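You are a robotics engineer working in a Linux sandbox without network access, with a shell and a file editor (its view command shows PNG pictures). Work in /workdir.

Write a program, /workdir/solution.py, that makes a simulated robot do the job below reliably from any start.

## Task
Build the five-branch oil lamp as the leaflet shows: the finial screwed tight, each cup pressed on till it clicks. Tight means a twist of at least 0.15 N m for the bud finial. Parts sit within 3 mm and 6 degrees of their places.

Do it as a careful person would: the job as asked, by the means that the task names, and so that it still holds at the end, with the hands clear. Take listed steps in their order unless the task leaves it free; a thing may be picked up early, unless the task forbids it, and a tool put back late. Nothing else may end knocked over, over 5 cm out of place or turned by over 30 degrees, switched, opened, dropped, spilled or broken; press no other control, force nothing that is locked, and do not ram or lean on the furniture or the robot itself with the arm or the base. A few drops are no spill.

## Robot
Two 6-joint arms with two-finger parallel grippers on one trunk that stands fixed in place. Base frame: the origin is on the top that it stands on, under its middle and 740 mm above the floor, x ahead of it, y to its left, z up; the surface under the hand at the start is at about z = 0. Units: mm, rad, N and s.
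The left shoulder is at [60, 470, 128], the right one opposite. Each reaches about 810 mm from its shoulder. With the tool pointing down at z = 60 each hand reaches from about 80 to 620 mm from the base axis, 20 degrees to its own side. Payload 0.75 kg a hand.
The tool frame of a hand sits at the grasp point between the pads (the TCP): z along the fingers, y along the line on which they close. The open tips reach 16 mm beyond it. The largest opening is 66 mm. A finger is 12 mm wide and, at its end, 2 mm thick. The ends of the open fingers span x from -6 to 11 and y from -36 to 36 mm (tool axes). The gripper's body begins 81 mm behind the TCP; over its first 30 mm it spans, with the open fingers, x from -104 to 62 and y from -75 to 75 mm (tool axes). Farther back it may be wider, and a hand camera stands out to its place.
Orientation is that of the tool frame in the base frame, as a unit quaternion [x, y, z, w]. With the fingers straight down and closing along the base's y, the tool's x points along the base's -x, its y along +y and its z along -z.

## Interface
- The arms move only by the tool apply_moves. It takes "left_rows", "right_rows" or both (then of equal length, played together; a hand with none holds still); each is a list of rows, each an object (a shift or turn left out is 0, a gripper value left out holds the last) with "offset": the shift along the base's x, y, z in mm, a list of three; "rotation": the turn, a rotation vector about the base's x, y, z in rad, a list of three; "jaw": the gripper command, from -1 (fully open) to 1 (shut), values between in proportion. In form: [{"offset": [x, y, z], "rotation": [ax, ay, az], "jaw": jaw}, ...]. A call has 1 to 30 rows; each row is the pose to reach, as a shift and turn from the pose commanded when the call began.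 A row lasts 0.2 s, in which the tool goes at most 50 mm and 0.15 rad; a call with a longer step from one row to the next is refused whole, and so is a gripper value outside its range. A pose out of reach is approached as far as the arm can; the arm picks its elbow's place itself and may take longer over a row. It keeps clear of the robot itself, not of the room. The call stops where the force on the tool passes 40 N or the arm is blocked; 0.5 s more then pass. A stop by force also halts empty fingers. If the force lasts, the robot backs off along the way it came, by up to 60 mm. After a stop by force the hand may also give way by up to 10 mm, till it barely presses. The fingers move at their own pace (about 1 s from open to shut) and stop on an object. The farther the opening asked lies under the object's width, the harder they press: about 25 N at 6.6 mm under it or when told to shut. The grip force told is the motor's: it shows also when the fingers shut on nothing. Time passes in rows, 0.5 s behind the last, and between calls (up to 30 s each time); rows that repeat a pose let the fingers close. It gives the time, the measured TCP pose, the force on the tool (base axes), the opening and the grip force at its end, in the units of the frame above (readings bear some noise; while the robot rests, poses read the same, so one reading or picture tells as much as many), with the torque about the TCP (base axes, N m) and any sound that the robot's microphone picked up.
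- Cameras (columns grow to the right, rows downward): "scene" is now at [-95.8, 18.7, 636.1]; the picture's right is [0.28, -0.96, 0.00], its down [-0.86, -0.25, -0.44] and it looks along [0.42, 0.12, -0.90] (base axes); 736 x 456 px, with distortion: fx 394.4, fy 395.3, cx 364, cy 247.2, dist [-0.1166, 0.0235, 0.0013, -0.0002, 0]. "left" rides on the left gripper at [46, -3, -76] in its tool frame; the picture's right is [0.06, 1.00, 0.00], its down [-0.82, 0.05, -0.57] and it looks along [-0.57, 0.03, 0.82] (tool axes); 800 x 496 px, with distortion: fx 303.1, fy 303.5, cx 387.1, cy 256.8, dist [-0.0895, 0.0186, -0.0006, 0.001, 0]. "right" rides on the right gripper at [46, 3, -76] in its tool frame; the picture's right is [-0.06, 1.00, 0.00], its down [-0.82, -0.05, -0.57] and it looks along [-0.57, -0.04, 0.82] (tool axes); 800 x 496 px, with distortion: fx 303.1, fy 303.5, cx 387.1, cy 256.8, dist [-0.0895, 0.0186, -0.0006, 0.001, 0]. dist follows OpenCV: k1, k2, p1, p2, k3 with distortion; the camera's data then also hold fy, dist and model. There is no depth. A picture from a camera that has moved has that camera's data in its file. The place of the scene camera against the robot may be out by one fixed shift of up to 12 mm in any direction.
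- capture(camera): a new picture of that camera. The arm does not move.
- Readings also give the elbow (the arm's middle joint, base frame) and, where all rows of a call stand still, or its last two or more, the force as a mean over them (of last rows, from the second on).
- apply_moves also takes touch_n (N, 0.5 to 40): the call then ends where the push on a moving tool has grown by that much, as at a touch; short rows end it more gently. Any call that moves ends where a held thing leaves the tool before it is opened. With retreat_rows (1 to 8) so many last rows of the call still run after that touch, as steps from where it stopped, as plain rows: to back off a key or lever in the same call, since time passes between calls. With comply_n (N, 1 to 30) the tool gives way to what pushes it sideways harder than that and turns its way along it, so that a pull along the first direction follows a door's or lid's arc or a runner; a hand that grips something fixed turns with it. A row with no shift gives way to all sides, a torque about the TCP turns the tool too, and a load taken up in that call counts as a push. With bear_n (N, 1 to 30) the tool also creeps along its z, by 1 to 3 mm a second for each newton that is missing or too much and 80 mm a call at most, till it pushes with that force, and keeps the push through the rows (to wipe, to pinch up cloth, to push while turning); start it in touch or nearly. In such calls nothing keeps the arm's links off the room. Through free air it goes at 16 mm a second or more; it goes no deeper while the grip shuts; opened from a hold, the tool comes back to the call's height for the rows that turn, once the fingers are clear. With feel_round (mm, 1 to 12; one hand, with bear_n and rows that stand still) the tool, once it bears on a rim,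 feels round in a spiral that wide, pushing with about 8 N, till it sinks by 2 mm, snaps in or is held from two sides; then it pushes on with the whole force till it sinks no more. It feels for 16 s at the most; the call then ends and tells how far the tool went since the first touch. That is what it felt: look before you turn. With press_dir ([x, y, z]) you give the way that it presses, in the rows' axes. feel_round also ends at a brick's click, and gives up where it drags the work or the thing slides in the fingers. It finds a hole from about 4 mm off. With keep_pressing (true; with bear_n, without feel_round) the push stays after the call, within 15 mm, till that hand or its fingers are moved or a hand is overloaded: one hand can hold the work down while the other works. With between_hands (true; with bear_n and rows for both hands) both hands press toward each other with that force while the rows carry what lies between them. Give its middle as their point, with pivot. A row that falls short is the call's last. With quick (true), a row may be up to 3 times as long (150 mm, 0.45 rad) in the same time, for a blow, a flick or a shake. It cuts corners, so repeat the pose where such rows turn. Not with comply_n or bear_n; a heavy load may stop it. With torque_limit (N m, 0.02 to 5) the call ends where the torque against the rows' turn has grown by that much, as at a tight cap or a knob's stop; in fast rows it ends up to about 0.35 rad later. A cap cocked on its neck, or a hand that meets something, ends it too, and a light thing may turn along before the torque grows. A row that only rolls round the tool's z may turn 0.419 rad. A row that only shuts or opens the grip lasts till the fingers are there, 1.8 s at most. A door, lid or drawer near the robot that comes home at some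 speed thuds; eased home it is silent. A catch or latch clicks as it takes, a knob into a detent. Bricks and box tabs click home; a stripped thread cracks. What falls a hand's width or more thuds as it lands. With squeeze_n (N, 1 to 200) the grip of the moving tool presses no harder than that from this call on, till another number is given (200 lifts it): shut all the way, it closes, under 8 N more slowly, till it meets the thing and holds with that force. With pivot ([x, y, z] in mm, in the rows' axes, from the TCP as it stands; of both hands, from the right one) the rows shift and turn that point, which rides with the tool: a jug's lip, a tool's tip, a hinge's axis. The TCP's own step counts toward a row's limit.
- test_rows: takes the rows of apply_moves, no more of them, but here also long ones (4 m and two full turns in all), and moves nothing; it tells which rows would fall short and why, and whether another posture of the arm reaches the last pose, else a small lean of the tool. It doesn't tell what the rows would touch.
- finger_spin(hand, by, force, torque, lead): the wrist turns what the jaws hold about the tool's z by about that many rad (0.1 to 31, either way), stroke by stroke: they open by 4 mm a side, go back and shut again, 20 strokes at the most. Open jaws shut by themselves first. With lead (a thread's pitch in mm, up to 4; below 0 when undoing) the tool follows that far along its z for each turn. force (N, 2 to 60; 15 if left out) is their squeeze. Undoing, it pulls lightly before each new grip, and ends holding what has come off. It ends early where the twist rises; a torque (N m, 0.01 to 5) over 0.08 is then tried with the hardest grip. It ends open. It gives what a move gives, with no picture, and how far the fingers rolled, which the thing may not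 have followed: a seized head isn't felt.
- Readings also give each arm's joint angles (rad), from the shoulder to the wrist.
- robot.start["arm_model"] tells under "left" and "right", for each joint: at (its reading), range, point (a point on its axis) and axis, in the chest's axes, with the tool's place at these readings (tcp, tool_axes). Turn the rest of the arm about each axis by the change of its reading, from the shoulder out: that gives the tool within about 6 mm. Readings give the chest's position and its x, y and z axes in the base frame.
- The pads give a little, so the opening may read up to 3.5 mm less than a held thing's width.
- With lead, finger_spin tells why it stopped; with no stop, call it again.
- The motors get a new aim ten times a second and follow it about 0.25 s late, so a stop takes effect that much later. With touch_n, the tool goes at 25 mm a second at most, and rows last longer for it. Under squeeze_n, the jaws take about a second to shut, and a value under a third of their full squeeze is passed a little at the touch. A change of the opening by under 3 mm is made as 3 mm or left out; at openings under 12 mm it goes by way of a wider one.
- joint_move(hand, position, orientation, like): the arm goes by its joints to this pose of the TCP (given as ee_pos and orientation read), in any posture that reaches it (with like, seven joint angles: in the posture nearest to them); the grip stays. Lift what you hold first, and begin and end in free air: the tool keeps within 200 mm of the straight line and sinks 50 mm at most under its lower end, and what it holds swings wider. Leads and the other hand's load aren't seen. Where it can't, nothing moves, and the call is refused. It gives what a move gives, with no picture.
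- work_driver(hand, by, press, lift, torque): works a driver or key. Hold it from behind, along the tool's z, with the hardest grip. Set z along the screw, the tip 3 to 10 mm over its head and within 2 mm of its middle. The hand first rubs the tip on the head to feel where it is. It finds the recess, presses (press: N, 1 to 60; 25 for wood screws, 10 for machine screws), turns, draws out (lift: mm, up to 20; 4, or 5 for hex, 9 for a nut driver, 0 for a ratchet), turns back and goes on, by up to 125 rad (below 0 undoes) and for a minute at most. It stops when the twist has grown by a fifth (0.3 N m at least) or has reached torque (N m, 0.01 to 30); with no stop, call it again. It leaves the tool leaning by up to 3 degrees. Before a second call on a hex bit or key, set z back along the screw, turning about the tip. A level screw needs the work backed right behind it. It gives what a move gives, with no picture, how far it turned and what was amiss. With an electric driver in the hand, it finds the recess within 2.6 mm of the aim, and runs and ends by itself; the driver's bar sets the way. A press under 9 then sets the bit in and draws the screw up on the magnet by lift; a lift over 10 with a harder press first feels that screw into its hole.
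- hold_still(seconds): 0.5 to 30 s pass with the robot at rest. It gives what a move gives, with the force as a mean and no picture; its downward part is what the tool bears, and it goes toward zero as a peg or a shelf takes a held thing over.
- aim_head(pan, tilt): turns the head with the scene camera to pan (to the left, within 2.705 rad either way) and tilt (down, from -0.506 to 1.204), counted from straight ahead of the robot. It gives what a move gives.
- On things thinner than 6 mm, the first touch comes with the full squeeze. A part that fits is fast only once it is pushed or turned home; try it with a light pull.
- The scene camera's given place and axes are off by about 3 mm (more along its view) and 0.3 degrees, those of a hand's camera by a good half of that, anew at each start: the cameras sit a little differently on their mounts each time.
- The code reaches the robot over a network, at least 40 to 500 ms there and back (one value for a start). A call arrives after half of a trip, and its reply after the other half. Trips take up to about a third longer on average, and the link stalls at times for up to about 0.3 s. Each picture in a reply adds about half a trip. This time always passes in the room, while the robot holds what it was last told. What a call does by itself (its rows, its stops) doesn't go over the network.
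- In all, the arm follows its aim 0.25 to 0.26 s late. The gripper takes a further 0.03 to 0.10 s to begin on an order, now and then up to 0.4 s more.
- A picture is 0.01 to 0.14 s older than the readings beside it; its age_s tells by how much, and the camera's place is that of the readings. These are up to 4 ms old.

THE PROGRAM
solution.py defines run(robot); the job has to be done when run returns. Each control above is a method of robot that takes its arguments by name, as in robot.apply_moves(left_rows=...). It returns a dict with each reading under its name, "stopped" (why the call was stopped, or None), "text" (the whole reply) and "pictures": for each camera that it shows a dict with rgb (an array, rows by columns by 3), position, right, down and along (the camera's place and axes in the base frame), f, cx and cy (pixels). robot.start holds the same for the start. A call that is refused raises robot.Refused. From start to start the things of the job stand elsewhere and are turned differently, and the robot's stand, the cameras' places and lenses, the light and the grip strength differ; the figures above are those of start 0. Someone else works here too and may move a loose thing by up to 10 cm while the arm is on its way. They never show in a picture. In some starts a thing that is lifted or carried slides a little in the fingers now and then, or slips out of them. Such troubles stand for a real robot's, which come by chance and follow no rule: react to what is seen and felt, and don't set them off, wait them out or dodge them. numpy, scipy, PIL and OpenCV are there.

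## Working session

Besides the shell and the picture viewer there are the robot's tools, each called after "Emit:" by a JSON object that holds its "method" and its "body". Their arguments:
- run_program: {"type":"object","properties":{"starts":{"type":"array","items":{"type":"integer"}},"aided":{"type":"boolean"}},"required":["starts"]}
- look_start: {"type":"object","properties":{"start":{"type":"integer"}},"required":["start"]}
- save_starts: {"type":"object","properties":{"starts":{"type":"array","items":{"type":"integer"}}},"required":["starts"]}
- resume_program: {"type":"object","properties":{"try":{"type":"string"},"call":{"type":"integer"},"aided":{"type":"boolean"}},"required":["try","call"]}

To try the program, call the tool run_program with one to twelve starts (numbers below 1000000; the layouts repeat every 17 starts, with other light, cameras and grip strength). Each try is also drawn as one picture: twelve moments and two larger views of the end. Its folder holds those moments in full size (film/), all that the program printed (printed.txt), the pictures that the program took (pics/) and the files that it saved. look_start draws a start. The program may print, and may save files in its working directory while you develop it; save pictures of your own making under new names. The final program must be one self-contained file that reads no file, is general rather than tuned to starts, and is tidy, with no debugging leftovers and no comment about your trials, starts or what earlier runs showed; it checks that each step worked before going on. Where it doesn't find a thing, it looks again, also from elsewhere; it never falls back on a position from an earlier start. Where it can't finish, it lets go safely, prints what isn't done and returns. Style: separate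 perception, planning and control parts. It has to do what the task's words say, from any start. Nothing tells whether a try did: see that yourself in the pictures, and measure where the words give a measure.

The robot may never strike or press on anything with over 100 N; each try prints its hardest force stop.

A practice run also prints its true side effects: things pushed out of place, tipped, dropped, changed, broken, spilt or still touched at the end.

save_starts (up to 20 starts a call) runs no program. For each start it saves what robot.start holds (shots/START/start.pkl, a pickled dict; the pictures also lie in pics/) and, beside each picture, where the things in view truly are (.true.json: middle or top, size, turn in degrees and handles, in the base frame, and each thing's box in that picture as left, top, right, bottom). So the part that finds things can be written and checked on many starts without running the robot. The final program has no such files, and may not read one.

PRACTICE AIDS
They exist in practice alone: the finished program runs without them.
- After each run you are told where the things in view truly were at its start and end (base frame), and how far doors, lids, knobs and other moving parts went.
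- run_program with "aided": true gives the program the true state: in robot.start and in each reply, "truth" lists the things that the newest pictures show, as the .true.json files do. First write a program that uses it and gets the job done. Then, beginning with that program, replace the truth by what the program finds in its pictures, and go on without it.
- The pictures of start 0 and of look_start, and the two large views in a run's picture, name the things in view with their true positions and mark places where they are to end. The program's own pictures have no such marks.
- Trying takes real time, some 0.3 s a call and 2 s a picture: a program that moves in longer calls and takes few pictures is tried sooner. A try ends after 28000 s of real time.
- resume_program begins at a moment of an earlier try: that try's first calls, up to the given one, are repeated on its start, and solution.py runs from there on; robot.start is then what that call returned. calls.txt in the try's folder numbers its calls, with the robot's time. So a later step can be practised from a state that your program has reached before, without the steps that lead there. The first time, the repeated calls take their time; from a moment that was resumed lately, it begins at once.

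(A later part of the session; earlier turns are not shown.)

```bash
cd /workdir; wc -l src/*.py dev/*.py; cat src/10_geometry.py src/15_kinematics.py src/20_solids.py
```

```text
   111 src/10_geometry.py
    48 src/15_kinematics.py
   271 src/20_solids.py
    76 src/30_parts.py
   265 src/40_vision.py
   197 src/50_finding.py
   132 src/70_control.py
    71 dev/arm1.py
    21 dev/cal1.py
    11 dev/cal2.py
    13 dev/cal3.py
    24 dev/cal4.py
    11 dev/col.py
    24 dev/core.py
    26 dev/data.py
    64 dev/exp.py
    28 dev/ident.py
    17 dev/ident2.py
    17 dev/ident3.py
    14 dev/ident4.py
     6 dev/ident5.py
    14 dev/ident6.py
    11 dev/ident7.py
    11 dev/ident8.py
     6 dev/ident9.py
    13 dev/leaf.py
    52 dev/lib0.py
    12 dev/models0.py
    10 dev/mont.py
    12 dev/plot.py
    31 dev/rect.py
    17 dev/ref.py
     9 dev/ref2.py
     7 dev/ref3.py
    26 dev/ref4.py
   116 dev/shapeba.py
    21 dev/side.py
    11 dev/t_find.py
    13 dev/top.py
    12 dev/v0.py
  1851 total
import cv2
import numpy as np
from scipy.optimize import linear_sum_assignment
from scipy.sparse.csgraph import dijkstra
from scipy.spatial import ConvexHull
from scipy.spatial.transform import Rotation

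# ======================================================================================
# Geometry: poses are 4 x 4 matrices; twists are (shift, rotation vector). mm and rad.
# ======================================================================================

UP = np.array([0.0, 0.0, 1.0])
norm = np.linalg.norm


def unit(v):
    return v / np.maximum(norm(v, axis=-1, keepdims=True), 1e-9)


def wrap(angle):
    return (angle + np.pi) % (2 * np.pi) - np.pi


def ramp(value, low, high):
    return np.clip((value - low) / (high - low), 0, 1)


def evenly(count, span=2 * np.pi):
    return np.linspace(0, span, count, endpoint=False)


def heading(v):
    return np.arctan2(v[1], v[0])


def from_twist(twist):
    pose = np.eye(4)
    pose[:3, :3] = cv2.Rodrigues(np.array(twist[3:], float))[0]
    pose[:3, 3] = twist[:3]
    return pose


def to_twist(pose):
    return np.r_[pose[:3, 3], Rotation.from_matrix(pose[:3, :3]).as_rotvec()]


def shift(x=0.0, y=0.0, z=0.0):
    return from_twist([x, y, z, 0, 0, 0])


def turn(x=0.0, y=0.0, z=0.0):
    return from_twist([0, 0, 0, x, y, z])


def inverse(pose):
    result = np.eye(4)
    result[:3, :3] = pose[:3, :3].T
    result[:3, 3] = -pose[:3, 3] @ pose[:3, :3]
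    return result


def apply(pose, points):
    return np.asarray(points, float) @ pose[:3, :3].T + pose[:3, 3]


def difference(goal, pose):
    """The shift and the turn, both in base axes, that lead from pose to goal."""
    return np.r_[goal[:3, 3] - pose[:3, 3], to_twist(goal @ inverse(pose))[3:]]


def displaced(pose, step):
    """The pose after a shift and a turn about its own origin, both in base axes."""
    result = from_twist(step)
    result[:3, :3] = result[:3, :3] @ pose[:3, :3]
    result[:3, 3] += pose[:3, 3]
    return result


def lean(pose):
    return np.arccos(np.clip(pose[2, 2], -1, 1))


def adjoint(pose):
    """Carries twists from the pose's own frame into the frame that it is given in."""
    axes = pose[:3, :3]
    return np.block([[axes, np.cross(pose[:3, 3], axes.T).T], [np.zeros((3, 3)), axes]])


class Frame:
    """A pose that may ride on another frame."""

    def __init__(self, pose, parent=None):
        self.pose, self.parent = pose, parent

    @property
    def world(self):
        return self.pose if self.parent is None else self.parent.world @ self.pose

    def chain(self):
        return [self] + ([] if self.parent is None else self.parent.chain())

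    def attach(self, parent, world=None):
        world = self.world if world is None else world
        self.pose = world if parent is None else inverse(parent.world) @ world
        self.parent = parent

    def doubt(self, shifts, turns, about=None):
        """How the frame may be off: a twist of one standard deviation for each axis of a world pose."""
        sigma = np.r_[np.broadcast_to(shifts, 3), np.broadcast_to(turns, 3)]
        columns = np.diag(sigma)[:, sigma > 0]
        return {self: columns if about is None else adjoint(inverse(self.world) @ about) @ columns}
class Linkage:
    """One arm. Its joints: waist, shoulder, elbow, forearm roll, wrist pitch, wrist roll."""

    UPPER_ARM, CROOK = np.hypot(300.0, 59.55), np.arctan2(59.55, 300.0)
    FOREARM, HAND = 300.0, 199.7
    LOWEST = np.array([-2.3, -1.3, 0.56, -2.4, 0.25, -2.92])
    HIGHEST = np.array([2.3, 1.15, 2.75, 2.4, 2.1, 2.92])

    def __init__(self, shoulder):
        self.shoulder = np.array(shoulder, float)

    def frames(self, joints):
        """The poses of upper arm, forearm and tool; each has its z along the link."""
        waist, shoulder, elbow, twist, pitch, roll = joints
        upper = from_twist([*self.shoulder, 0, 0, waist]) @ turn(y=shoulder + self.CROOK)
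        fore = upper @ from_twist([0, 0, self.UPPER_ARM, 0, elbow - self.CROOK, 0])
        wrist = fore @ from_twist([0, 0, self.FOREARM, 0, 0, twist]) @ turn(y=pitch)
        return upper, fore, wrist @ from_twist([0, 0, self.HAND, 0, 0, roll])

    def pose(self, joints):
        return self.frames(joints)[2]

    def joints(self, poses):
        """Joint angles for one tool pose or a stack of them; out of reach the arm is straight."""
        x, y, z = np.moveaxis(poses[..., :3, 3] - self.HAND * poses[..., :3, 2] - self.shoulder, -1, 0)
        a, b = self.UPPER_ARM, self.FOREARM
        bend = np.arccos(np.clip((x * x + y * y + z * z - a * a - b * b) / (2 * a * b), -1, 1))
        upper = np.arctan2(np.hypot(x, y), z) - np.arctan2(b * np.sin(bend), a + b * np.cos(bend))
        waist, fore = np.arctan2(y, x), upper + bend
        along = np.stack([np.sin(fore) * np.cos(waist), np.sin(fore) * np.sin(waist), np.cos(fore)], -1)
        across = np.stack([-np.sin(waist), np.cos(waist), 0 * waist], -1)
        wrist = np.stack([np.cross(across, along), across, along], -2) @ poses[..., :3, :3]
        return np.stack([waist, upper - self.CROOK, bend + self.CROOK,
                         np.arctan2(wrist[..., 1, 2], wrist[..., 0, 2]), np.arccos(np.clip(wrist[..., 2, 2], -1, 1)),
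                         np.arctan2(wrist[..., 2, 1], -wrist[..., 2, 0])], -1)

    def leeway(self, joints):
        """How far the nearest joint is from its limit; the hand's bracket must pass the forearm."""
        bracket = np.maximum(2.5 - abs(joints[..., 5]), 1.75 - joints[..., 4])
        return np.minimum(np.minimum(joints - self.LOWEST, self.HIGHEST - joints).min(-1), bracket)

    def bearing(self, point):
        return heading(point - self.shoulder)

    def posture(self, bearing, distance, height, pitch=0.0, sway=0.0, roll=0.0):
        """Joint angles that put the tool, pointing about downward, so far from the shoulder."""
        return self.joints(from_twist([*self.shoulder[:2], height, 0, 0, bearing]) @ shift(x=distance)
                           @ turn(y=np.pi - pitch) @ turn(x=sway) @ turn(z=roll))
# ======================================================================================
# Shapes: what the parts look like and what room they take
# ======================================================================================

PLAIN, BRASS, DARK = range(3)  # edge kinds: any contrast, brass outline, dark on its outer side
CREASE = np.cos(np.radians(38))


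class Solid:
    """A body made from a flat, counter-clockwise outline."""

    CELL, BORDER = 0.25, 2.0

    def __init__(self, outline, dark=(), brass=True):
        self.outline = np.array(outline, float)
        self.brass = brass
        self.sides = np.roll(self.outline, -1, 0) - self.outline
        self.normals = unit(self.sides[:, ::-1] * [1, -1])
        self.before = np.roll(self.normals, 1, 0)
        self.convex = (self.before * self.sides).sum(1) < 0
        self.sharp = (self.before * self.normals).sum(1) < CREASE
        self.dark = np.isin(np.arange(len(self.outline)), dark)
        self.low, self.high = self.outline.min(0), self.outline.max(0)
        cells = (self.outline - self.low + self.BORDER) / self.CELL
        size = np.int32(cells.max(0) + self.BORDER / self.CELL) + 2
        inside = cv2.fillPoly(np.zeros(size[::-1], np.uint8), [np.int32(cells * 16)], 1, shift=4)
        self.field = self.CELL * (cv2.distanceTransform(1 - inside, cv2.DIST_L2, 5)
                                  - cv2.distanceTransform(inside, cv2.DIST_L2, 5) + inside)

    def flat_distance(self, a, b):
        near_a, near_b = (np.clip(v, low - self.BORDER, high + self.BORDER)
                          for v, low, high in zip((a, b), self.low, self.high))
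        column, row = (np.int32((v - low + self.BORDER) / self.CELL + 0.5)
                       for v, low in zip((near_a, near_b), self.low))
        return self.field[row, column] + np.hypot(a - near_a, b - near_b)

    def along_sides(self, spacing):
        """Evenly spaced points of the outline and the side that each lies on."""
        ends = np.cumsum(norm(self.sides, axis=1))
        way = np.arange(min(spacing, ends[-1]) / 2, ends[-1], spacing)
        side = np.searchsorted(ends, way)
        corners = self.outline[side] + self.sides[side]
        return corners - unit(self.sides[side]) * (ends[side] - way)[:, None], side

    def corner_edges(self, eye, points, tangents, first, second, sharp, convex, shade):
        """Of edges between two faces, those that can show: points, tangents, outsides, kinds."""
        front = [((eye - points) * n).sum(1) > 0 for n in (first, second)]
        contour = (front[0] != front[1]) & convex
        keep = contour | (front[0] & front[1] & (sharp | (shade != 0)))
        outside = np.where(front[0][:, None], np.cross(first, tangents), np.cross(tangents, second))
        border = ~contour & (shade != 0)
        outside[border] *= shade[border, None]
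        kinds = np.where(border, DARK, np.where(contour & self.brass & (shade == 0), BRASS, PLAIN))
        return points[keep], tangents[keep], outside[keep], kinds[keep]


class Lathe(Solid):
    """An outline of (radius, z) turned about the upright axis through (x, 0)."""

    def __init__(self, outline, x=0.0, **looks):
        super().__init__(outline, **looks)
        self.centre = np.array([x, 0.0, 0.0])
        radius = self.high[0]
        self.box = self.centre + [[-radius, -radius, self.low[1]], [radius, radius, self.high[1]]]

    def distance(self, points):
        radius = np.hypot(points[..., 0] - self.centre[0], points[..., 1])
        return self.flat_distance(np.maximum(radius, 1.0), points[..., 2])

    @staticmethod
    def spun(flat, angles):
        return np.c_[flat[:, 0] * np.cos(angles), flat[:, 0] * np.sin(angles), flat[:, 1]]

    @staticmethod
    def rings(radii, spacing):
        counts = np.int32(np.ceil(np.pi * radii / spacing)) * 2
        angles = np.concatenate([np.linspace(0, 2 * np.pi, n, endpoint=False) for n in counts])
        return np.repeat(np.arange(len(radii)), counts), angles

    def surface(self, spacing):
        flat = np.r_[self.along_sides(spacing)[0], self.outline[self.sharp & self.convex]]
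        ring, angles = self.rings(flat[:, 0], spacing)
        return self.spun(flat[ring], angles) + self.centre

    def edges(self, eye, spacing):
        ring, angles = self.rings(self.outline[:, 0], spacing)
        shade = np.int32(self.dark) - np.roll(self.dark, 1)
        found = [self.corner_edges(
            eye, self.spun(self.outline[ring], angles) + self.centre,
            np.c_[-np.sin(angles), np.cos(angles), 0 * angles],
            self.spun(self.before[ring], angles), self.spun(self.normals[ring], angles),
            self.sharp[ring], self.convex[ring], shade[ring])]
        flat, side = self.along_sides(spacing)
        eye = eye - self.centre
        across, upward = self.normals[side].T
        grazing = (flat[:, 0] - upward * (eye[2] - flat[:, 1]) / np.maximum(across, 1e-6)) \
            / max(norm(eye[:2]), 1e-6)
        keep = (across > 0.05) & (abs(grazing) < 0.95)
        flat, side = flat[keep], side[keep]
        for sign in (-1, 1):
            angles = heading(eye) + sign * np.arccos(grazing[keep])
            found.append((self.spun(flat, angles) + self.centre,
                          self.spun(unit(self.sides[side]), angles),
                          self.spun(self.normals[side], angles),
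                          np.where(self.brass & ~self.dark[side], BRASS, PLAIN)))
        return found


class Faceted(Lathe):
    """A turned outline that is cut into flat facets."""

    def __init__(self, outline, facets):
        super().__init__(outline)
        self.facets = facets

    def distance(self, points):
        return super().distance(points) + 0.7

    def edges(self, eye, spacing):
        half = np.pi / self.facets
        flat, side = self.along_sides(spacing)
        counts = np.int32(np.ceil(2 * half * self.outline[:, 0] / spacing))
        ring = np.repeat(np.arange(len(counts)), counts)
        share = np.concatenate([(np.arange(n) + 0.5) / max(n, 1) for n in counts])[:, None]
        never, found = np.zeros(len(side), bool), []
        for angle in 2 * half * np.arange(self.facets):
            ridge, middle = np.full(len(side), angle), np.full(len(ring), angle + half)
            found.append(self.corner_edges(
                eye, self.spun(flat, ridge), -self.spun(unit(self.sides[side]), ridge),
                self.spun(self.normals[side], ridge - half), self.spun(self.normals[side], ridge + half),
                never, ~never, 0 * side))
            ends = [self.spun(self.outline[ring], middle + sign * half) for sign in (-1, 1)]
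            found.append(self.corner_edges(
                eye, ends[0] + share * (ends[1] - ends[0]), unit(ends[1] - ends[0]),
                self.spun(self.before[ring], middle), self.spun(self.normals[ring], middle),
                self.sharp[ring], self.convex[ring], 0 * ring))
        return found


class Prism(Solid):
    """An outline of (x, z) drawn out to both sides along y."""

    def __init__(self, outline, half, **looks):
        super().__init__(outline, **looks)
        self.half = half
        self.box = np.array([[self.low[0], -half, self.low[1]], [self.high[0], half, self.high[1]]])

    def distance(self, points):
        flat = self.flat_distance(points[..., 0], points[..., 2])
        deep = abs(points[..., 1]) - self.half
        return np.where((flat > 0) & (deep > 0), np.hypot(flat, deep), np.maximum(flat, deep))

    @staticmethod
    def raised(flat, y=0.0):
        return np.c_[flat[:, 0], np.broadcast_to(y, len(flat)), flat[:, 1]]

    def surface(self, spacing):
        flat = np.r_[self.along_sides(spacing)[0], self.outline[self.sharp & self.convex]]
        layers = np.linspace(-self.half, self.half, int(2 * self.half / spacing) + 2)
        return np.concatenate([self.raised(flat, y) for y in layers])

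    def edges(self, eye, spacing):
        flat, side = self.along_sides(spacing)
        every, found = np.ones(len(side), bool), []
        for sign in (-1, 1):
            wall, face = self.raised(self.normals[side]), self.raised(0 * flat, sign)
            found.append(self.corner_edges(eye, self.raised(flat, sign * self.half),
                                           np.cross(face, wall), wall, face, every, every, 0 * side))
        count = int(np.ceil(2 * self.half / spacing))
        corner = np.repeat(np.arange(len(self.outline)), count)
        y = np.tile(((np.arange(count) + 0.5) * 2 / count - 1) * self.half, len(self.outline))
        found.append(self.corner_edges(
            eye, self.raised(self.outline[corner], y), self.raised(0 * self.outline[corner], 1),
            self.raised(self.before[corner]), self.raised(self.normals[corner]),
            self.sharp[corner], self.convex[corner], 0 * corner))
        return found


class Hull:
    """A convex body that takes room and blocks the sight but is not looked for."""

    def __init__(self, *layers):
        """Each layer is a rectangle: (x from, x to, y from, y to, z)."""
        corners = np.array([(x, y, layer[4]) for layer in layers for x in layer[:2] for y in layer[2:4]], float)
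        hull = ConvexHull(corners)
        self.planes = np.unique(hull.equations.round(6), axis=0)
        self.triangles = corners[hull.simplices]
        self.box = np.array([corners.min(0), corners.max(0)])

    def distance(self, points):
        return (points @ self.planes[:, :3].T + self.planes[:, 3]).max(-1)

    def surface(self, spacing):
        n = int(2 * norm(self.box[1] - self.box[0]) / spacing)
        shares = np.array([(i, j, n - i - j) for i in range(n + 1) for j in range(n + 1 - i)]) / n
        points = (shares @ self.triangles).reshape(-1, 3)
        points = points[np.argsort(-norm(points - self.box.mean(0), axis=1))]
        return points[np.unique(np.round(points / spacing), axis=0, return_index=True)[1]]


def block(x, y, z):
    return Hull(*[(*x, *y, level) for level in z])


class Shape:
    """Solids, and the dark mouths of square sockets in a face that looks up.

    Period is the turn about z after which it looks the same (0: any turn). Rests are the
    turns about x and y in which it can lie on a level top, the usual one first.
    """

    SOCKET_MOUTH = 7.2

    def __init__(self, name, solids, period=0.0, rests=((0, 0),), sockets=(), spacing=5.0):
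        self.name, self.solids, self.period, self.sockets = name, solids, period, sockets
        self.rests = [turn(y=y) @ turn(x=x) for x, y in rests]
        self.points = np.concatenate([solid.surface(spacing) for solid in solids])
        self.low, self.high = self.points.min(0), self.points.max(0)
        self.middle = (self.low + self.high) / 2
        self.radius = norm(self.points - self.middle, axis=1).max()

    def distance(self, points):
        return np.min([solid.distance(points) for solid in self.solids], axis=0)

    def edges(self, eye, spacing):
        found = [edges for solid in self.solids for edges in solid.edges(eye, spacing)]
        count = int(np.ceil(1.5 * self.SOCKET_MOUTH / spacing))
        rim = np.c_[np.full(count, 0.5), np.linspace(-0.45, 0.45, count + 2)[1:-1], np.zeros(count)]
        for socket in self.sockets:
            if eye[2] > socket[2, 3]:
                for quarter in range(4):
                    side = socket @ turn(z=quarter * np.pi / 2)
                    found.append((apply(side, rim * self.SOCKET_MOUTH), np.tile(side[:3, 1], (count, 1)),
                                  np.tile(-side[:3, 0], (count, 1)), np.full(count, DARK)))
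        return [np.concatenate(column) for column in zip(*found)]

    def hides(self, eye, points, margin=-0.3):
        """Which of the lines of sight from the eye to the points pass through the shape."""
        hidden = np.zeros(len(points), bool)
        rays = unit(eye - points)
        rays[rays == 0] = 1e-9
        for solid in self.solids:
            box = solid.box + [[-margin], [margin]]
            cuts = (box[:, None] - points) / rays
            near = np.maximum(cuts.min(0).max(1), 0)
            far = np.minimum(cuts.max(0).min(1), norm(eye - points, axis=1))
            hit = np.flatnonzero((far > near) & ~hidden)
            if len(hit):
                steps = np.linspace(near[hit], far[hit], min(int((far - near)[hit].max()) + 3, 48)).T
                samples = points[hit, None] + steps[..., None] * rays[hit, None]
                hidden[hit] = solid.distance(samples).min(1) < margin
        return hidden


class Body(Frame):
    """A shape at a pose."""

    def __init__(self, shape, pose, parent=None):
        super().__init__(pose, parent)
        self.shape = shape

    @property
    def middle(self):
        return apply(self.world, self.shape.middle)

    @property
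    def points(self):
        return apply(self.world, self.shape.points)

    def distance(self, points):
        return self.shape.distance(apply(inverse(self.world), points))
```

```bash
cd /workdir; cat src/30_parts.py src/40_vision.py
```

```text
# ======================================================================================
# The lamp's parts and the robot's hand
# ======================================================================================

ROD_TOP = 200.0
TENON_LENGTH = 13.0
PIN_X, PIN_SEAT, PIN_TOP = 66.0, 27.3, 33.3
SOCKETS = [turn(z=2 * np.pi * k / 5) @ shift(21.5, 0, 15.1) for k in range(5)]

FOOT = Shape("lamp foot", [
    Lathe([(0, 0), (62, 0), (62, 4.9), (57.8, 5.9), (56.8, 7.9), (56, 9.6), (44.7, 14), (27.1, 23.8),
           (17.4, 32.1), (15.2, 35.9), (16.5, 38.5), (16.5, 39.6), (0, 39.6)], dark=[5]),
    Lathe([(0, 39.6), (3, 39.6), (3, ROD_TOP - 1), (2, ROD_TOP), (0, ROD_TOP)], brass=False)])
BULB = Shape("bulb stem", [
    Lathe([(3.3, 0), (14, 0), (14, 3.8), (10.3, 6.8), (15.2, 12.9), (17.5, 17.1), (18, 22), (17.1, 27.9),
           (14.2, 32.7), (10.4, 37.1), (14, 40.1), (14, 44), (4.1, 44), (3.3, 43.1)], dark=[13])],
    rests=[(0, 0), (0, 1.57)])
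HUB = Shape("five-hole hub", [
    Lathe([(3.2, 0), (30, 0), (31, 1), (31, 13.8), (30, 15.1), (12, 15.1), (12, 31), (3.2, 31)], dark=[7])],
    period=2 * np.pi / 5, rests=[(0, 0), (0, 2.42), (0, np.pi)], sockets=SOCKETS)
BANDED = Shape("banded stem", [
    Lathe([(3.3, 0), (11.5, 0), (11.5, 4), (9, 6), (9, 11), (11.5, 13), (9, 15.5), (10.8, 18), (10.8, 34),
           (9, 36.5), (11.5, 39), (9, 41), (9, 46), (11.5, 48), (11.5, 52), (4.1, 52), (3.3, 51)],
          dark=[7, 16])],
    rests=[(0, 0), (0, 1.57)])
BOWL = Shape("top bowl", [
    Lathe([(3.2, 0), (12.9, 0), (12.9, 3.3), (27.9, 11), (27.9, 19.6), (28.5, 19.7), (28.2, 21.3),
           (25.9, 21.3), (25.9, 13.5), (8, 10.5), (8, 22), (3.2, 22)], dark=[11])],
    rests=[(0, 0), (0, np.pi)])
FINIAL = Shape("bud finial", [
    Lathe([(0, 0), (11, 0), (8.1, 12.1), (0, 12.1)]),
    Faceted([(0, 12.1), (8.2, 12.1), (13, 16.9), (12.9, 29.6), (1, 52), (0, 52)], facets=8)],
    period=np.pi / 4, rests=[(0, 0), (0, 1.57)])
CUP = Shape("wick cup", [
    Lathe([(0, 0), (11.7, 0), (11.7, 1.4), (8, 6.9), (20.9, 14.8), (20.9, 24.4), (21.5, 24.6), (20.9, 26),
           (18.8, 26), (18.8, 17.1), (0, 12)])],
    rests=[(0, 0), (0, 1.01), (0, np.pi)])
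BRANCH = Shape("scroll branch", [
    Prism([(-5, 0), (6.9, 0), (10.9, 1.3), (15, 3.7), (19, 7), (22.8, 9.9), (28, 11.4), (33.2, 10.3),
           (38.2, 6.5), (43.3, 3.6), (48.2, 1.6), (53, 0.8), (57.9, 1.4), (62.8, 3.4), (67, 6.6), (69.7, 11.9),
           (70.9, 18), (70.9, 22.6), (61.1, 22.6), (61.1, 18.2), (59.9, 13.9), (57.3, 11.5), (53.2, 10.5),
           (48.1, 12.1), (43.1, 15.1), (38.3, 18.5), (33.2, 20.8), (27.9, 21), (22.9, 20.3), (17.6, 18.4),
           (12.8, 14.9), (9.2, 11.6), (5.7, 10), (-1.5, 10), (-5, 7.6)], half=5.0),
    Prism([(-3.35, -TENON_LENGTH), (3.35, -TENON_LENGTH), (3.35, 0), (-3.35, 0)], half=3.35),
    Lathe([(0, 21.1), (6, 21.1), (11, 25.2), (11, PIN_SEAT), (3, PIN_SEAT), (3, PIN_TOP - 1), (2, PIN_TOP),
           (0, PIN_TOP)], x=PIN_X)],
    period=2 * np.pi, rests=[(0, 0.26), (1.57, -0.12), (-1.57, -0.12), (np.pi, -0.3)])

KIT = [FOOT, BULB, HUB, BANDED, BOWL, FINIAL] + 5 * [BRANCH] + 5 * [CUP]

BOARD_TOP = 20.0
BOARD = Shape("board", [Prism([(-55, 0), (55, 0), (55, BOARD_TOP), (-55, BOARD_TOP)], half=125)], spacing=7)
LEAFLET = Shape("leaflet", [Prism([(0, 0), (190, 0), (151, 260)], half=211, brass=False)], spacing=16)


def finger_shape(side):
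    """One finger with its carriage, in the tool frame as it stands when the hand is shut."""
    blade = [(-2.5, 7.5, 0, 2, 16), (-16, 21, 2.5, 22, -25), (-27, 32, 4.5, 30, -58)]
    carriage = [(20, 27, 7, 28, -40), (20, 37, 7, 31, -50), (-20, 36, 7, 31, -60), (-20, 28, 7, 31, -80)]
    return Shape("finger", [Hull(*[(a, b, side * c, side * d, z) for a, b, c, d, z in layers])
                            for layers in (blade, carriage)])


FINGERS = {side: finger_shape(side) for side in (-1, 1)}
PALM = Shape("hand", [
    block((-22, 28), (-78, 78), (-110, -78)), block((-35, 32), (-20, 20), (-135, -85)),
    block((28, 62), (-12, 12), (-95, -72)), block((-115, -35), (-25, 25), (-145, -97)),
    block((-30, 30), (-30, 30), (-230, -135))], spacing=12)
UPPER_ARM = Shape("upper arm", [block((-80, 30), (-35, 35), (0, 330))], spacing=20)
FOREARM = Shape("forearm", [block((-30, 30), (-35, 35), (-30, 300))], spacing=20)
ARM_BASE = Shape("arm base", [Lathe([(0, 0), (110, 0), (110, 14), (80, 14), (80, 90), (55, 160), (0, 160)])],
                 spacing=12)
MAST = Shape("mast", [Lathe([(0, 0), (58, 0), (58, 115), (0, 115)]),
                      Hull((-35, 35, -35, 35, 110), (-140, -60, -35, 35, 520))], spacing=12)
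SHOULDERS = {"left": (60.0, 470.0, 128.0), "right": (60.0, -470.0, 128.0)}
OPEN = 66.0
# ======================================================================================
# Perception, part 1: fitting shapes to the edges in pictures
# ======================================================================================


def sample(image, columns, rows):
    return cv2.remap(image, np.float32(columns), np.float32(rows), cv2.INTER_LINEAR,
                     borderMode=cv2.BORDER_REPLICATE)


def saturate(value, knee):
    return value ** 2 / (value ** 2 + knee ** 2)


def camera_pose(picture):
    pose = shift(*picture["position"])
    axes = np.array([picture["right"], picture["down"], picture["along"]]).T
    pose[:3, :3] = Rotation.from_matrix(axes).as_matrix()
    return pose


class View(Frame):
    """A picture and the pose of its camera. Screens are bodies that only block the sight."""

    def __init__(self, picture, pose, parent=None):
        super().__init__(pose, parent)
        self.focal = np.array([picture["f"], picture.get("fy", picture["f"])])
        self.centre = np.array([picture["cx"], picture["cy"]])
        self.distortion = np.array(picture.get("dist", np.zeros(5)), float)
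        self.rgb = np.asarray(picture["rgb"])
        self.size = np.array(self.rgb.shape[1::-1])
        self.screens = []
        red, green, blue = cv2.split(cv2.GaussianBlur(np.float32(self.rgb), (0, 0), 0.55))
        chroma = cv2.GaussianBlur(red - (green + blue) / 2, (0, 0), 0.6)
        luma = 0.3 * red + 0.59 * green + 0.11 * blue
        glare = 0.25 * np.clip((red - 235) / 18, 0, 1)
        warmth = np.clip(2 * chroma / (red + green + blue + 20) + glare, -0.05, 0.3)
        warmth += 0.12 * np.clip(((green + 8) / (blue + 8) - 1.55) / 0.4, 0, 1)
        self.channels = cv2.merge([luma, chroma, warmth])
        self.slopes = {}

    def to_pixels(self, local):
        k1, k2, p1, p2, k3 = self.distortion
        x, y = np.moveaxis(local[..., :2] / np.maximum(local[..., 2:], 1.0), -1, 0)
        r2 = np.minimum(x * x + y * y, 4.0)
        radial = 1 + r2 * (k1 + r2 * (k2 + r2 * k3))
        bent = np.stack([x * radial + 2 * p1 * x * y + p2 * (r2 + 2 * x * x),
                         y * radial + p1 * (r2 + 2 * y * y) + 2 * p2 * x * y], -1)
        return bent * self.focal + self.centre

    def project(self, points):
        return self.to_pixels(apply(inverse(self.world), points))

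    def shows(self, points, border=4):
        local = apply(inverse(self.world), points)
        pixels = self.to_pixels(local)
        inside = ((pixels > border) & (pixels < self.size - 1 - border)).all(-1)
        return inside & (local[..., 2] > 0.4 * norm(local, axis=-1))

    def rays(self, pixels):
        matrix = np.array([[self.focal[0], 0, self.centre[0]], [0, self.focal[1], self.centre[1]], [0, 0, 1]])
        flat = cv2.undistortPoints(np.float64(pixels).reshape(-1, 1, 2), matrix, self.distortion)[:, 0]
        return np.c_[flat, np.ones(len(flat))] @ self.world[:3, :3].T

    def on_level(self, pixels, z):
        eye, rays = self.world[:3, 3], self.rays(pixels)
        return eye + rays * ((z - eye[2]) / np.minimum(rays[:, 2:], -1e-3))

    def slope(self, blur):
        """Gradients of log brightness and of warmth, scaled to the height of a step."""
        if blur not in self.slopes:
            image = cv2.merge([np.log(self.channels[..., 0] + 20), self.channels[..., 2]])
            image = cv2.GaussianBlur(image, (0, 0), blur)
            gain = 2.5 * np.hypot(blur, 1) / 8
            self.slopes[blur] = np.dstack([cv2.Sobel(image, cv2.CV_32F, dx, 1 - dx, scale=gain) for dx in (1, 0)])
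        return self.slopes[blur]

    def hidden(self, points, bodies):
        eye = self.world[:3, 3]
        hidden = np.zeros(len(points), bool)
        rays = unit(points - eye)
        for body in list(bodies) + self.screens:
            toward = body.middle - eye
            near = np.flatnonzero(~hidden & (norm(np.cross(rays, toward), axis=1) < body.shape.radius + 3))
            if len(near):
                back = inverse(body.world)
                margin = 1.2 if body in self.screens else -0.3
                hidden[near] = body.shape.hides(apply(back, eye), apply(back, points[near]), margin)
        return hidden


class Outline:
    """The pieces of edge by which one body should show in one view."""

    SPACING = 3.0

    def __init__(self, view, body, scenery):
        self.view, self.body = view, body
        eye = apply(inverse(body.world), view.world[:3, 3])
        spacing = max(self.SPACING * norm(eye - body.shape.middle) / view.focal[0], 0.7)
        points, tangents, outsides, kinds = body.shape.edges(eye, spacing)
        world = apply(body.world, points)
        pixels = view.project(world)
        along, outward = (view.project(apply(body.world, points + 0.1 * v)) - pixels for v in (tangents, outsides))
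        normals = unit(along)[:, ::-1] * [1, -1]
        normals *= np.where((normals * outward).sum(1) < 0, -1, 1)[:, None]
        lengths = np.minimum(norm(along, axis=1) * 10 * spacing / self.SPACING, 1.5)
        keep = np.flatnonzero(view.shows(world) & (lengths > 0.15))
        keep = keep[~view.hidden(world[keep], scenery)]
        self.points, self.normals, self.kinds, self.lengths = points[keep], normals[keep], kinds[keep], lengths[keep]
        self.targets = self.trust = None

    def pixels(self):
        return self.view.project(apply(self.body.world, self.points))

    def motion(self, doubts, count):
        """How the pixels move with each of so many unknowns: an array of pieces x 2 x unknowns."""
        world = apply(self.body.world, self.points)
        moved = self.view.project(world[:, None] + 0.01 * np.eye(4, 3))
        flow = np.moveaxis(moved[:, :3] - moved[:, 3:], 1, 2) / 0.01
        twists = np.zeros((6, count))
        for sign, frames in ((1, self.body.chain()), (-1, self.view.chain())):
            twists += sum(sign * adjoint(frame.world) @ doubts[frame] for frame in frames if frame in doubts)
        return np.concatenate([flow, np.cross(world[:, None], flow)], 2) @ twists

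    def match(self, reach):
        """Picks for each piece the likeliest edge of the picture along its normal."""
        pixels = self.pixels()
        offsets = np.arange(-2 * reach - 2.5, 2 * reach + 2.6, 0.5)
        line = pixels[:, None] + offsets[:, None] * self.normals[:, None]
        aside = (self.normals[:, ::-1] * [1, -1])[:, None]
        profile = sum(sample(self.view.channels, *np.moveaxis(line + k * aside, -1, 0)) for k in (-1, 0, 1)) / 3
        slope = profile[:, 5:-3] - profile[:, 3:-5]
        strength = np.hypot(slope[..., 0], 1.3 * slope[..., 1])
        level = (profile[:, 8:, 0] + profile[:, :-8, 0]) / 2 + 20
        quality = saturate(strength / level, 0.07)
        cooling = np.clip((profile[:, :-8, 2] - profile[:, 8:, 2]) / 0.14, 0, 1)
        kinds, offsets = self.kinds[:, None], offsets[4:-4]
        quality *= np.where(kinds == BRASS, 0.35 + 0.65 * cooling, np.where(kinds == DARK, slope[..., 0] < 0, 0.6))
        peak = np.zeros(strength.shape, bool)
        peak[:, 1:-1] = (strength[:, 1:-1] > strength[:, :-2]) & (strength[:, 1:-1] >= strength[:, 2:])
        quality *= peak
        best = np.clip((quality * np.exp(-0.5 * (offsets / reach) ** 2)).argmax(1), 1, len(offsets) - 2)
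        piece = np.arange(len(best))
        before, at, after = (strength[piece, best + k] for k in (-1, 0, 1))
        fine = np.clip(0.25 * (after - before) / np.maximum(2 * at - before - after, 1e-6), -0.25, 0.25)
        self.targets = pixels + (offsets[best] + fine)[:, None] * self.normals
        self.trust = quality[piece, best]

    def misses(self):
        return ((self.targets - self.pixels()) * self.normals).sum(1)

    def confirmed(self):
        """The length of outline, in pieces, that lies on edges of the picture."""
        return (self.lengths * np.minimum(self.trust / 0.15, 1) * (abs(self.misses()) < 1.0)).sum()

    def scores(self, pixels, pieces, blur):
        """How well each of many placings (rows of pixels) of the given pieces meets edges."""
        slope = sample(self.view.slope(blur), pixels[..., 0], pixels[..., 1])
        normals, kinds = np.float32(self.normals[pieces]), self.kinds[pieces]
        light = slope[..., 0] * normals[:, 0] + slope[..., 2] * normals[:, 1]
        warm = np.maximum(-slope[..., 1] * normals[:, 0] - slope[..., 3] * normals[:, 1], 0)
        light = np.where(kinds == DARK, np.maximum(-light, 0), abs(light))
        lengths = self.lengths[pieces]
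        return (light / (light + 0.3)) @ (lengths * np.where(kinds == DARK, 1.3, 0.45)) \
            + (warm / (warm + 0.15)) @ (lengths * (kinds == BRASS))


class Fit:
    """Moves frames, within their doubts, till the bodies lie on the pictures' edges.

    Each doubt maps frames to columns of twists; the frames of one doubt move together.
    """

    PIXEL_NOISE = 0.9
    # Rounds of the search: least doubt, blur and scatter in pixels, placings tried and kept.
    ROUNDS = ((14, 9, 20, 1200, 40), (14, 9, 9, 800, 30), (2.4, 4, 6, 500, 24), (2.4, 4, 4, 400, 16),
              (1.2, 2, 2.5, 400, 10), (1.2, 2, 1.5, 300, 6), (0.6, 1, 0.9, 300, 4), (0.6, 1, 0.5, 200, 1))

    def __init__(self, views, bodies, doubts, scenery=()):
        self.views, self.bodies = views, list(bodies)
        self.scenery = self.bodies + [body for body in scenery if body not in self.bodies]
        firsts = np.cumsum([0] + [next(iter(doubt.values())).shape[1] for doubt in doubts])
        self.state = np.zeros(firsts[-1])
        self.doubts = {frame: np.zeros((6, firsts[-1])) for doubt in doubts for frame in doubt}
        for doubt, first, last in zip(doubts, firsts, firsts[1:]):
            for frame, columns in doubt.items():
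                self.doubts[frame][:, first:last] = columns
        self.origins = {frame: frame.pose for frame in self.doubts}
        self.information = np.eye(len(self.state))
        self.outlines = []

    def place(self, state):
        self.state = state
        for frame, columns in self.doubts.items():
            frame.pose = self.origins[frame] @ from_twist(columns @ state)

    def motion(self, outline):
        return outline.motion(self.doubts, len(self.state))

    def undo(self):
        self.place(0 * self.state)

    def draw(self):
        outlines = [Outline(view, body, self.scenery) for view in self.views for body in self.bodies
                    if view.shows(body.points[::7]).any()]
        self.outlines = [outline for outline in outlines if len(outline.points) > 3]

    def search(self, pieces=260):
        """A coarse random search over the doubts that narrows round the best placings."""
        self.draw()
        if not self.outlines:
            return self
        random = np.random.default_rng(0)
        share = min(1.0, pieces / sum(len(outline.points) for outline in self.outlines))
        picks = [random.permutation(len(o.points))[:max(int(share * len(o.points)), 2)] for o in self.outlines]
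        bases = [np.float32(o.pixels()[pick]) for o, pick in zip(self.outlines, picks)]
        motions = [np.float32(self.motion(o)[pick]) for o, pick in zip(self.outlines, picks)]
        flat = np.concatenate(motions).reshape(-1, len(self.state))
        moved = max(np.count_nonzero(abs(flat).sum(1)) / 2, 1)
        power, axes = np.linalg.eigh(flat.T @ flat / moved)
        pixels_per_sigma = np.sqrt(np.maximum(power, 1e-9))
        best = np.zeros((1, len(self.state)))
        rounds = [entry for entry in self.ROUNDS if entry[0] < pixels_per_sigma.max()]
        for number, (_, blur, scatter, count, kept) in enumerate(rounds):
            scatter, count = (scatter, count) if number else (np.inf, 2 * count)
            noise = random.normal(size=(count, len(self.state))) * np.minimum(scatter / pixels_per_sigma, 1.2)
            steps = np.r_[best, 0 * best[:1], best[np.arange(count) % len(best)]
                          + noise * (pixels_per_sigma > 0.4 * blur) @ axes.T]
            score = -0.35 * ((self.state + steps) ** 2).sum(1)
            for outline, pick, base, motion in zip(self.outlines, picks, bases, motions):
                pixels = base + (np.float32(steps) @ motion.reshape(-1, len(self.state)).T).reshape(len(steps), -1, 2)
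                score = score + outline.scores(pixels, pick, blur)
            best = steps[np.argsort(-score)[:kept]]
        self.place(self.state + best[0])
        return self

    def refine(self, reaches=((3.0, 2.0), (1.5, 1.0))):
        """Robust least squares on matched edges; the outlines are redrawn for each group."""
        for group in reaches:
            self.draw()
            if not self.outlines:
                break
            rows = np.concatenate([np.einsum("na,nak->nk", o.normals, self.motion(o)) for o in self.outlines])
            for reach in group:
                for outline in self.outlines:
                    outline.match(reach)
                misses = np.concatenate([o.misses() for o in self.outlines])
                trust = np.concatenate([o.trust * o.lengths for o in self.outlines]) / self.PIXEL_NOISE ** 2
                step = 0 * self.state
                for scale in (0.8, 0.5, 0.4, 0.4):
                    weights = trust / (1 + ((misses - rows @ step) / (scale * reach)) ** 2)
                    self.information = rows.T @ (rows * weights[:, None]) + np.eye(len(step))
                    step = np.linalg.solve(self.information, rows.T @ (weights * misses) - self.state)
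                self.place(self.state + step)
        return self

    def solve(self):
        return self.search().refine()

    def support(self, body=None, view=None):
        """The share of the expected outline that was found, and its length in pieces."""
        chosen = [o for o in self.outlines if body in (None, o.body) and view in (None, o.view)]
        found = sum(outline.confirmed() for outline in chosen)
        return found / max(sum(outline.lengths.sum() for outline in chosen), 1.0), found
```

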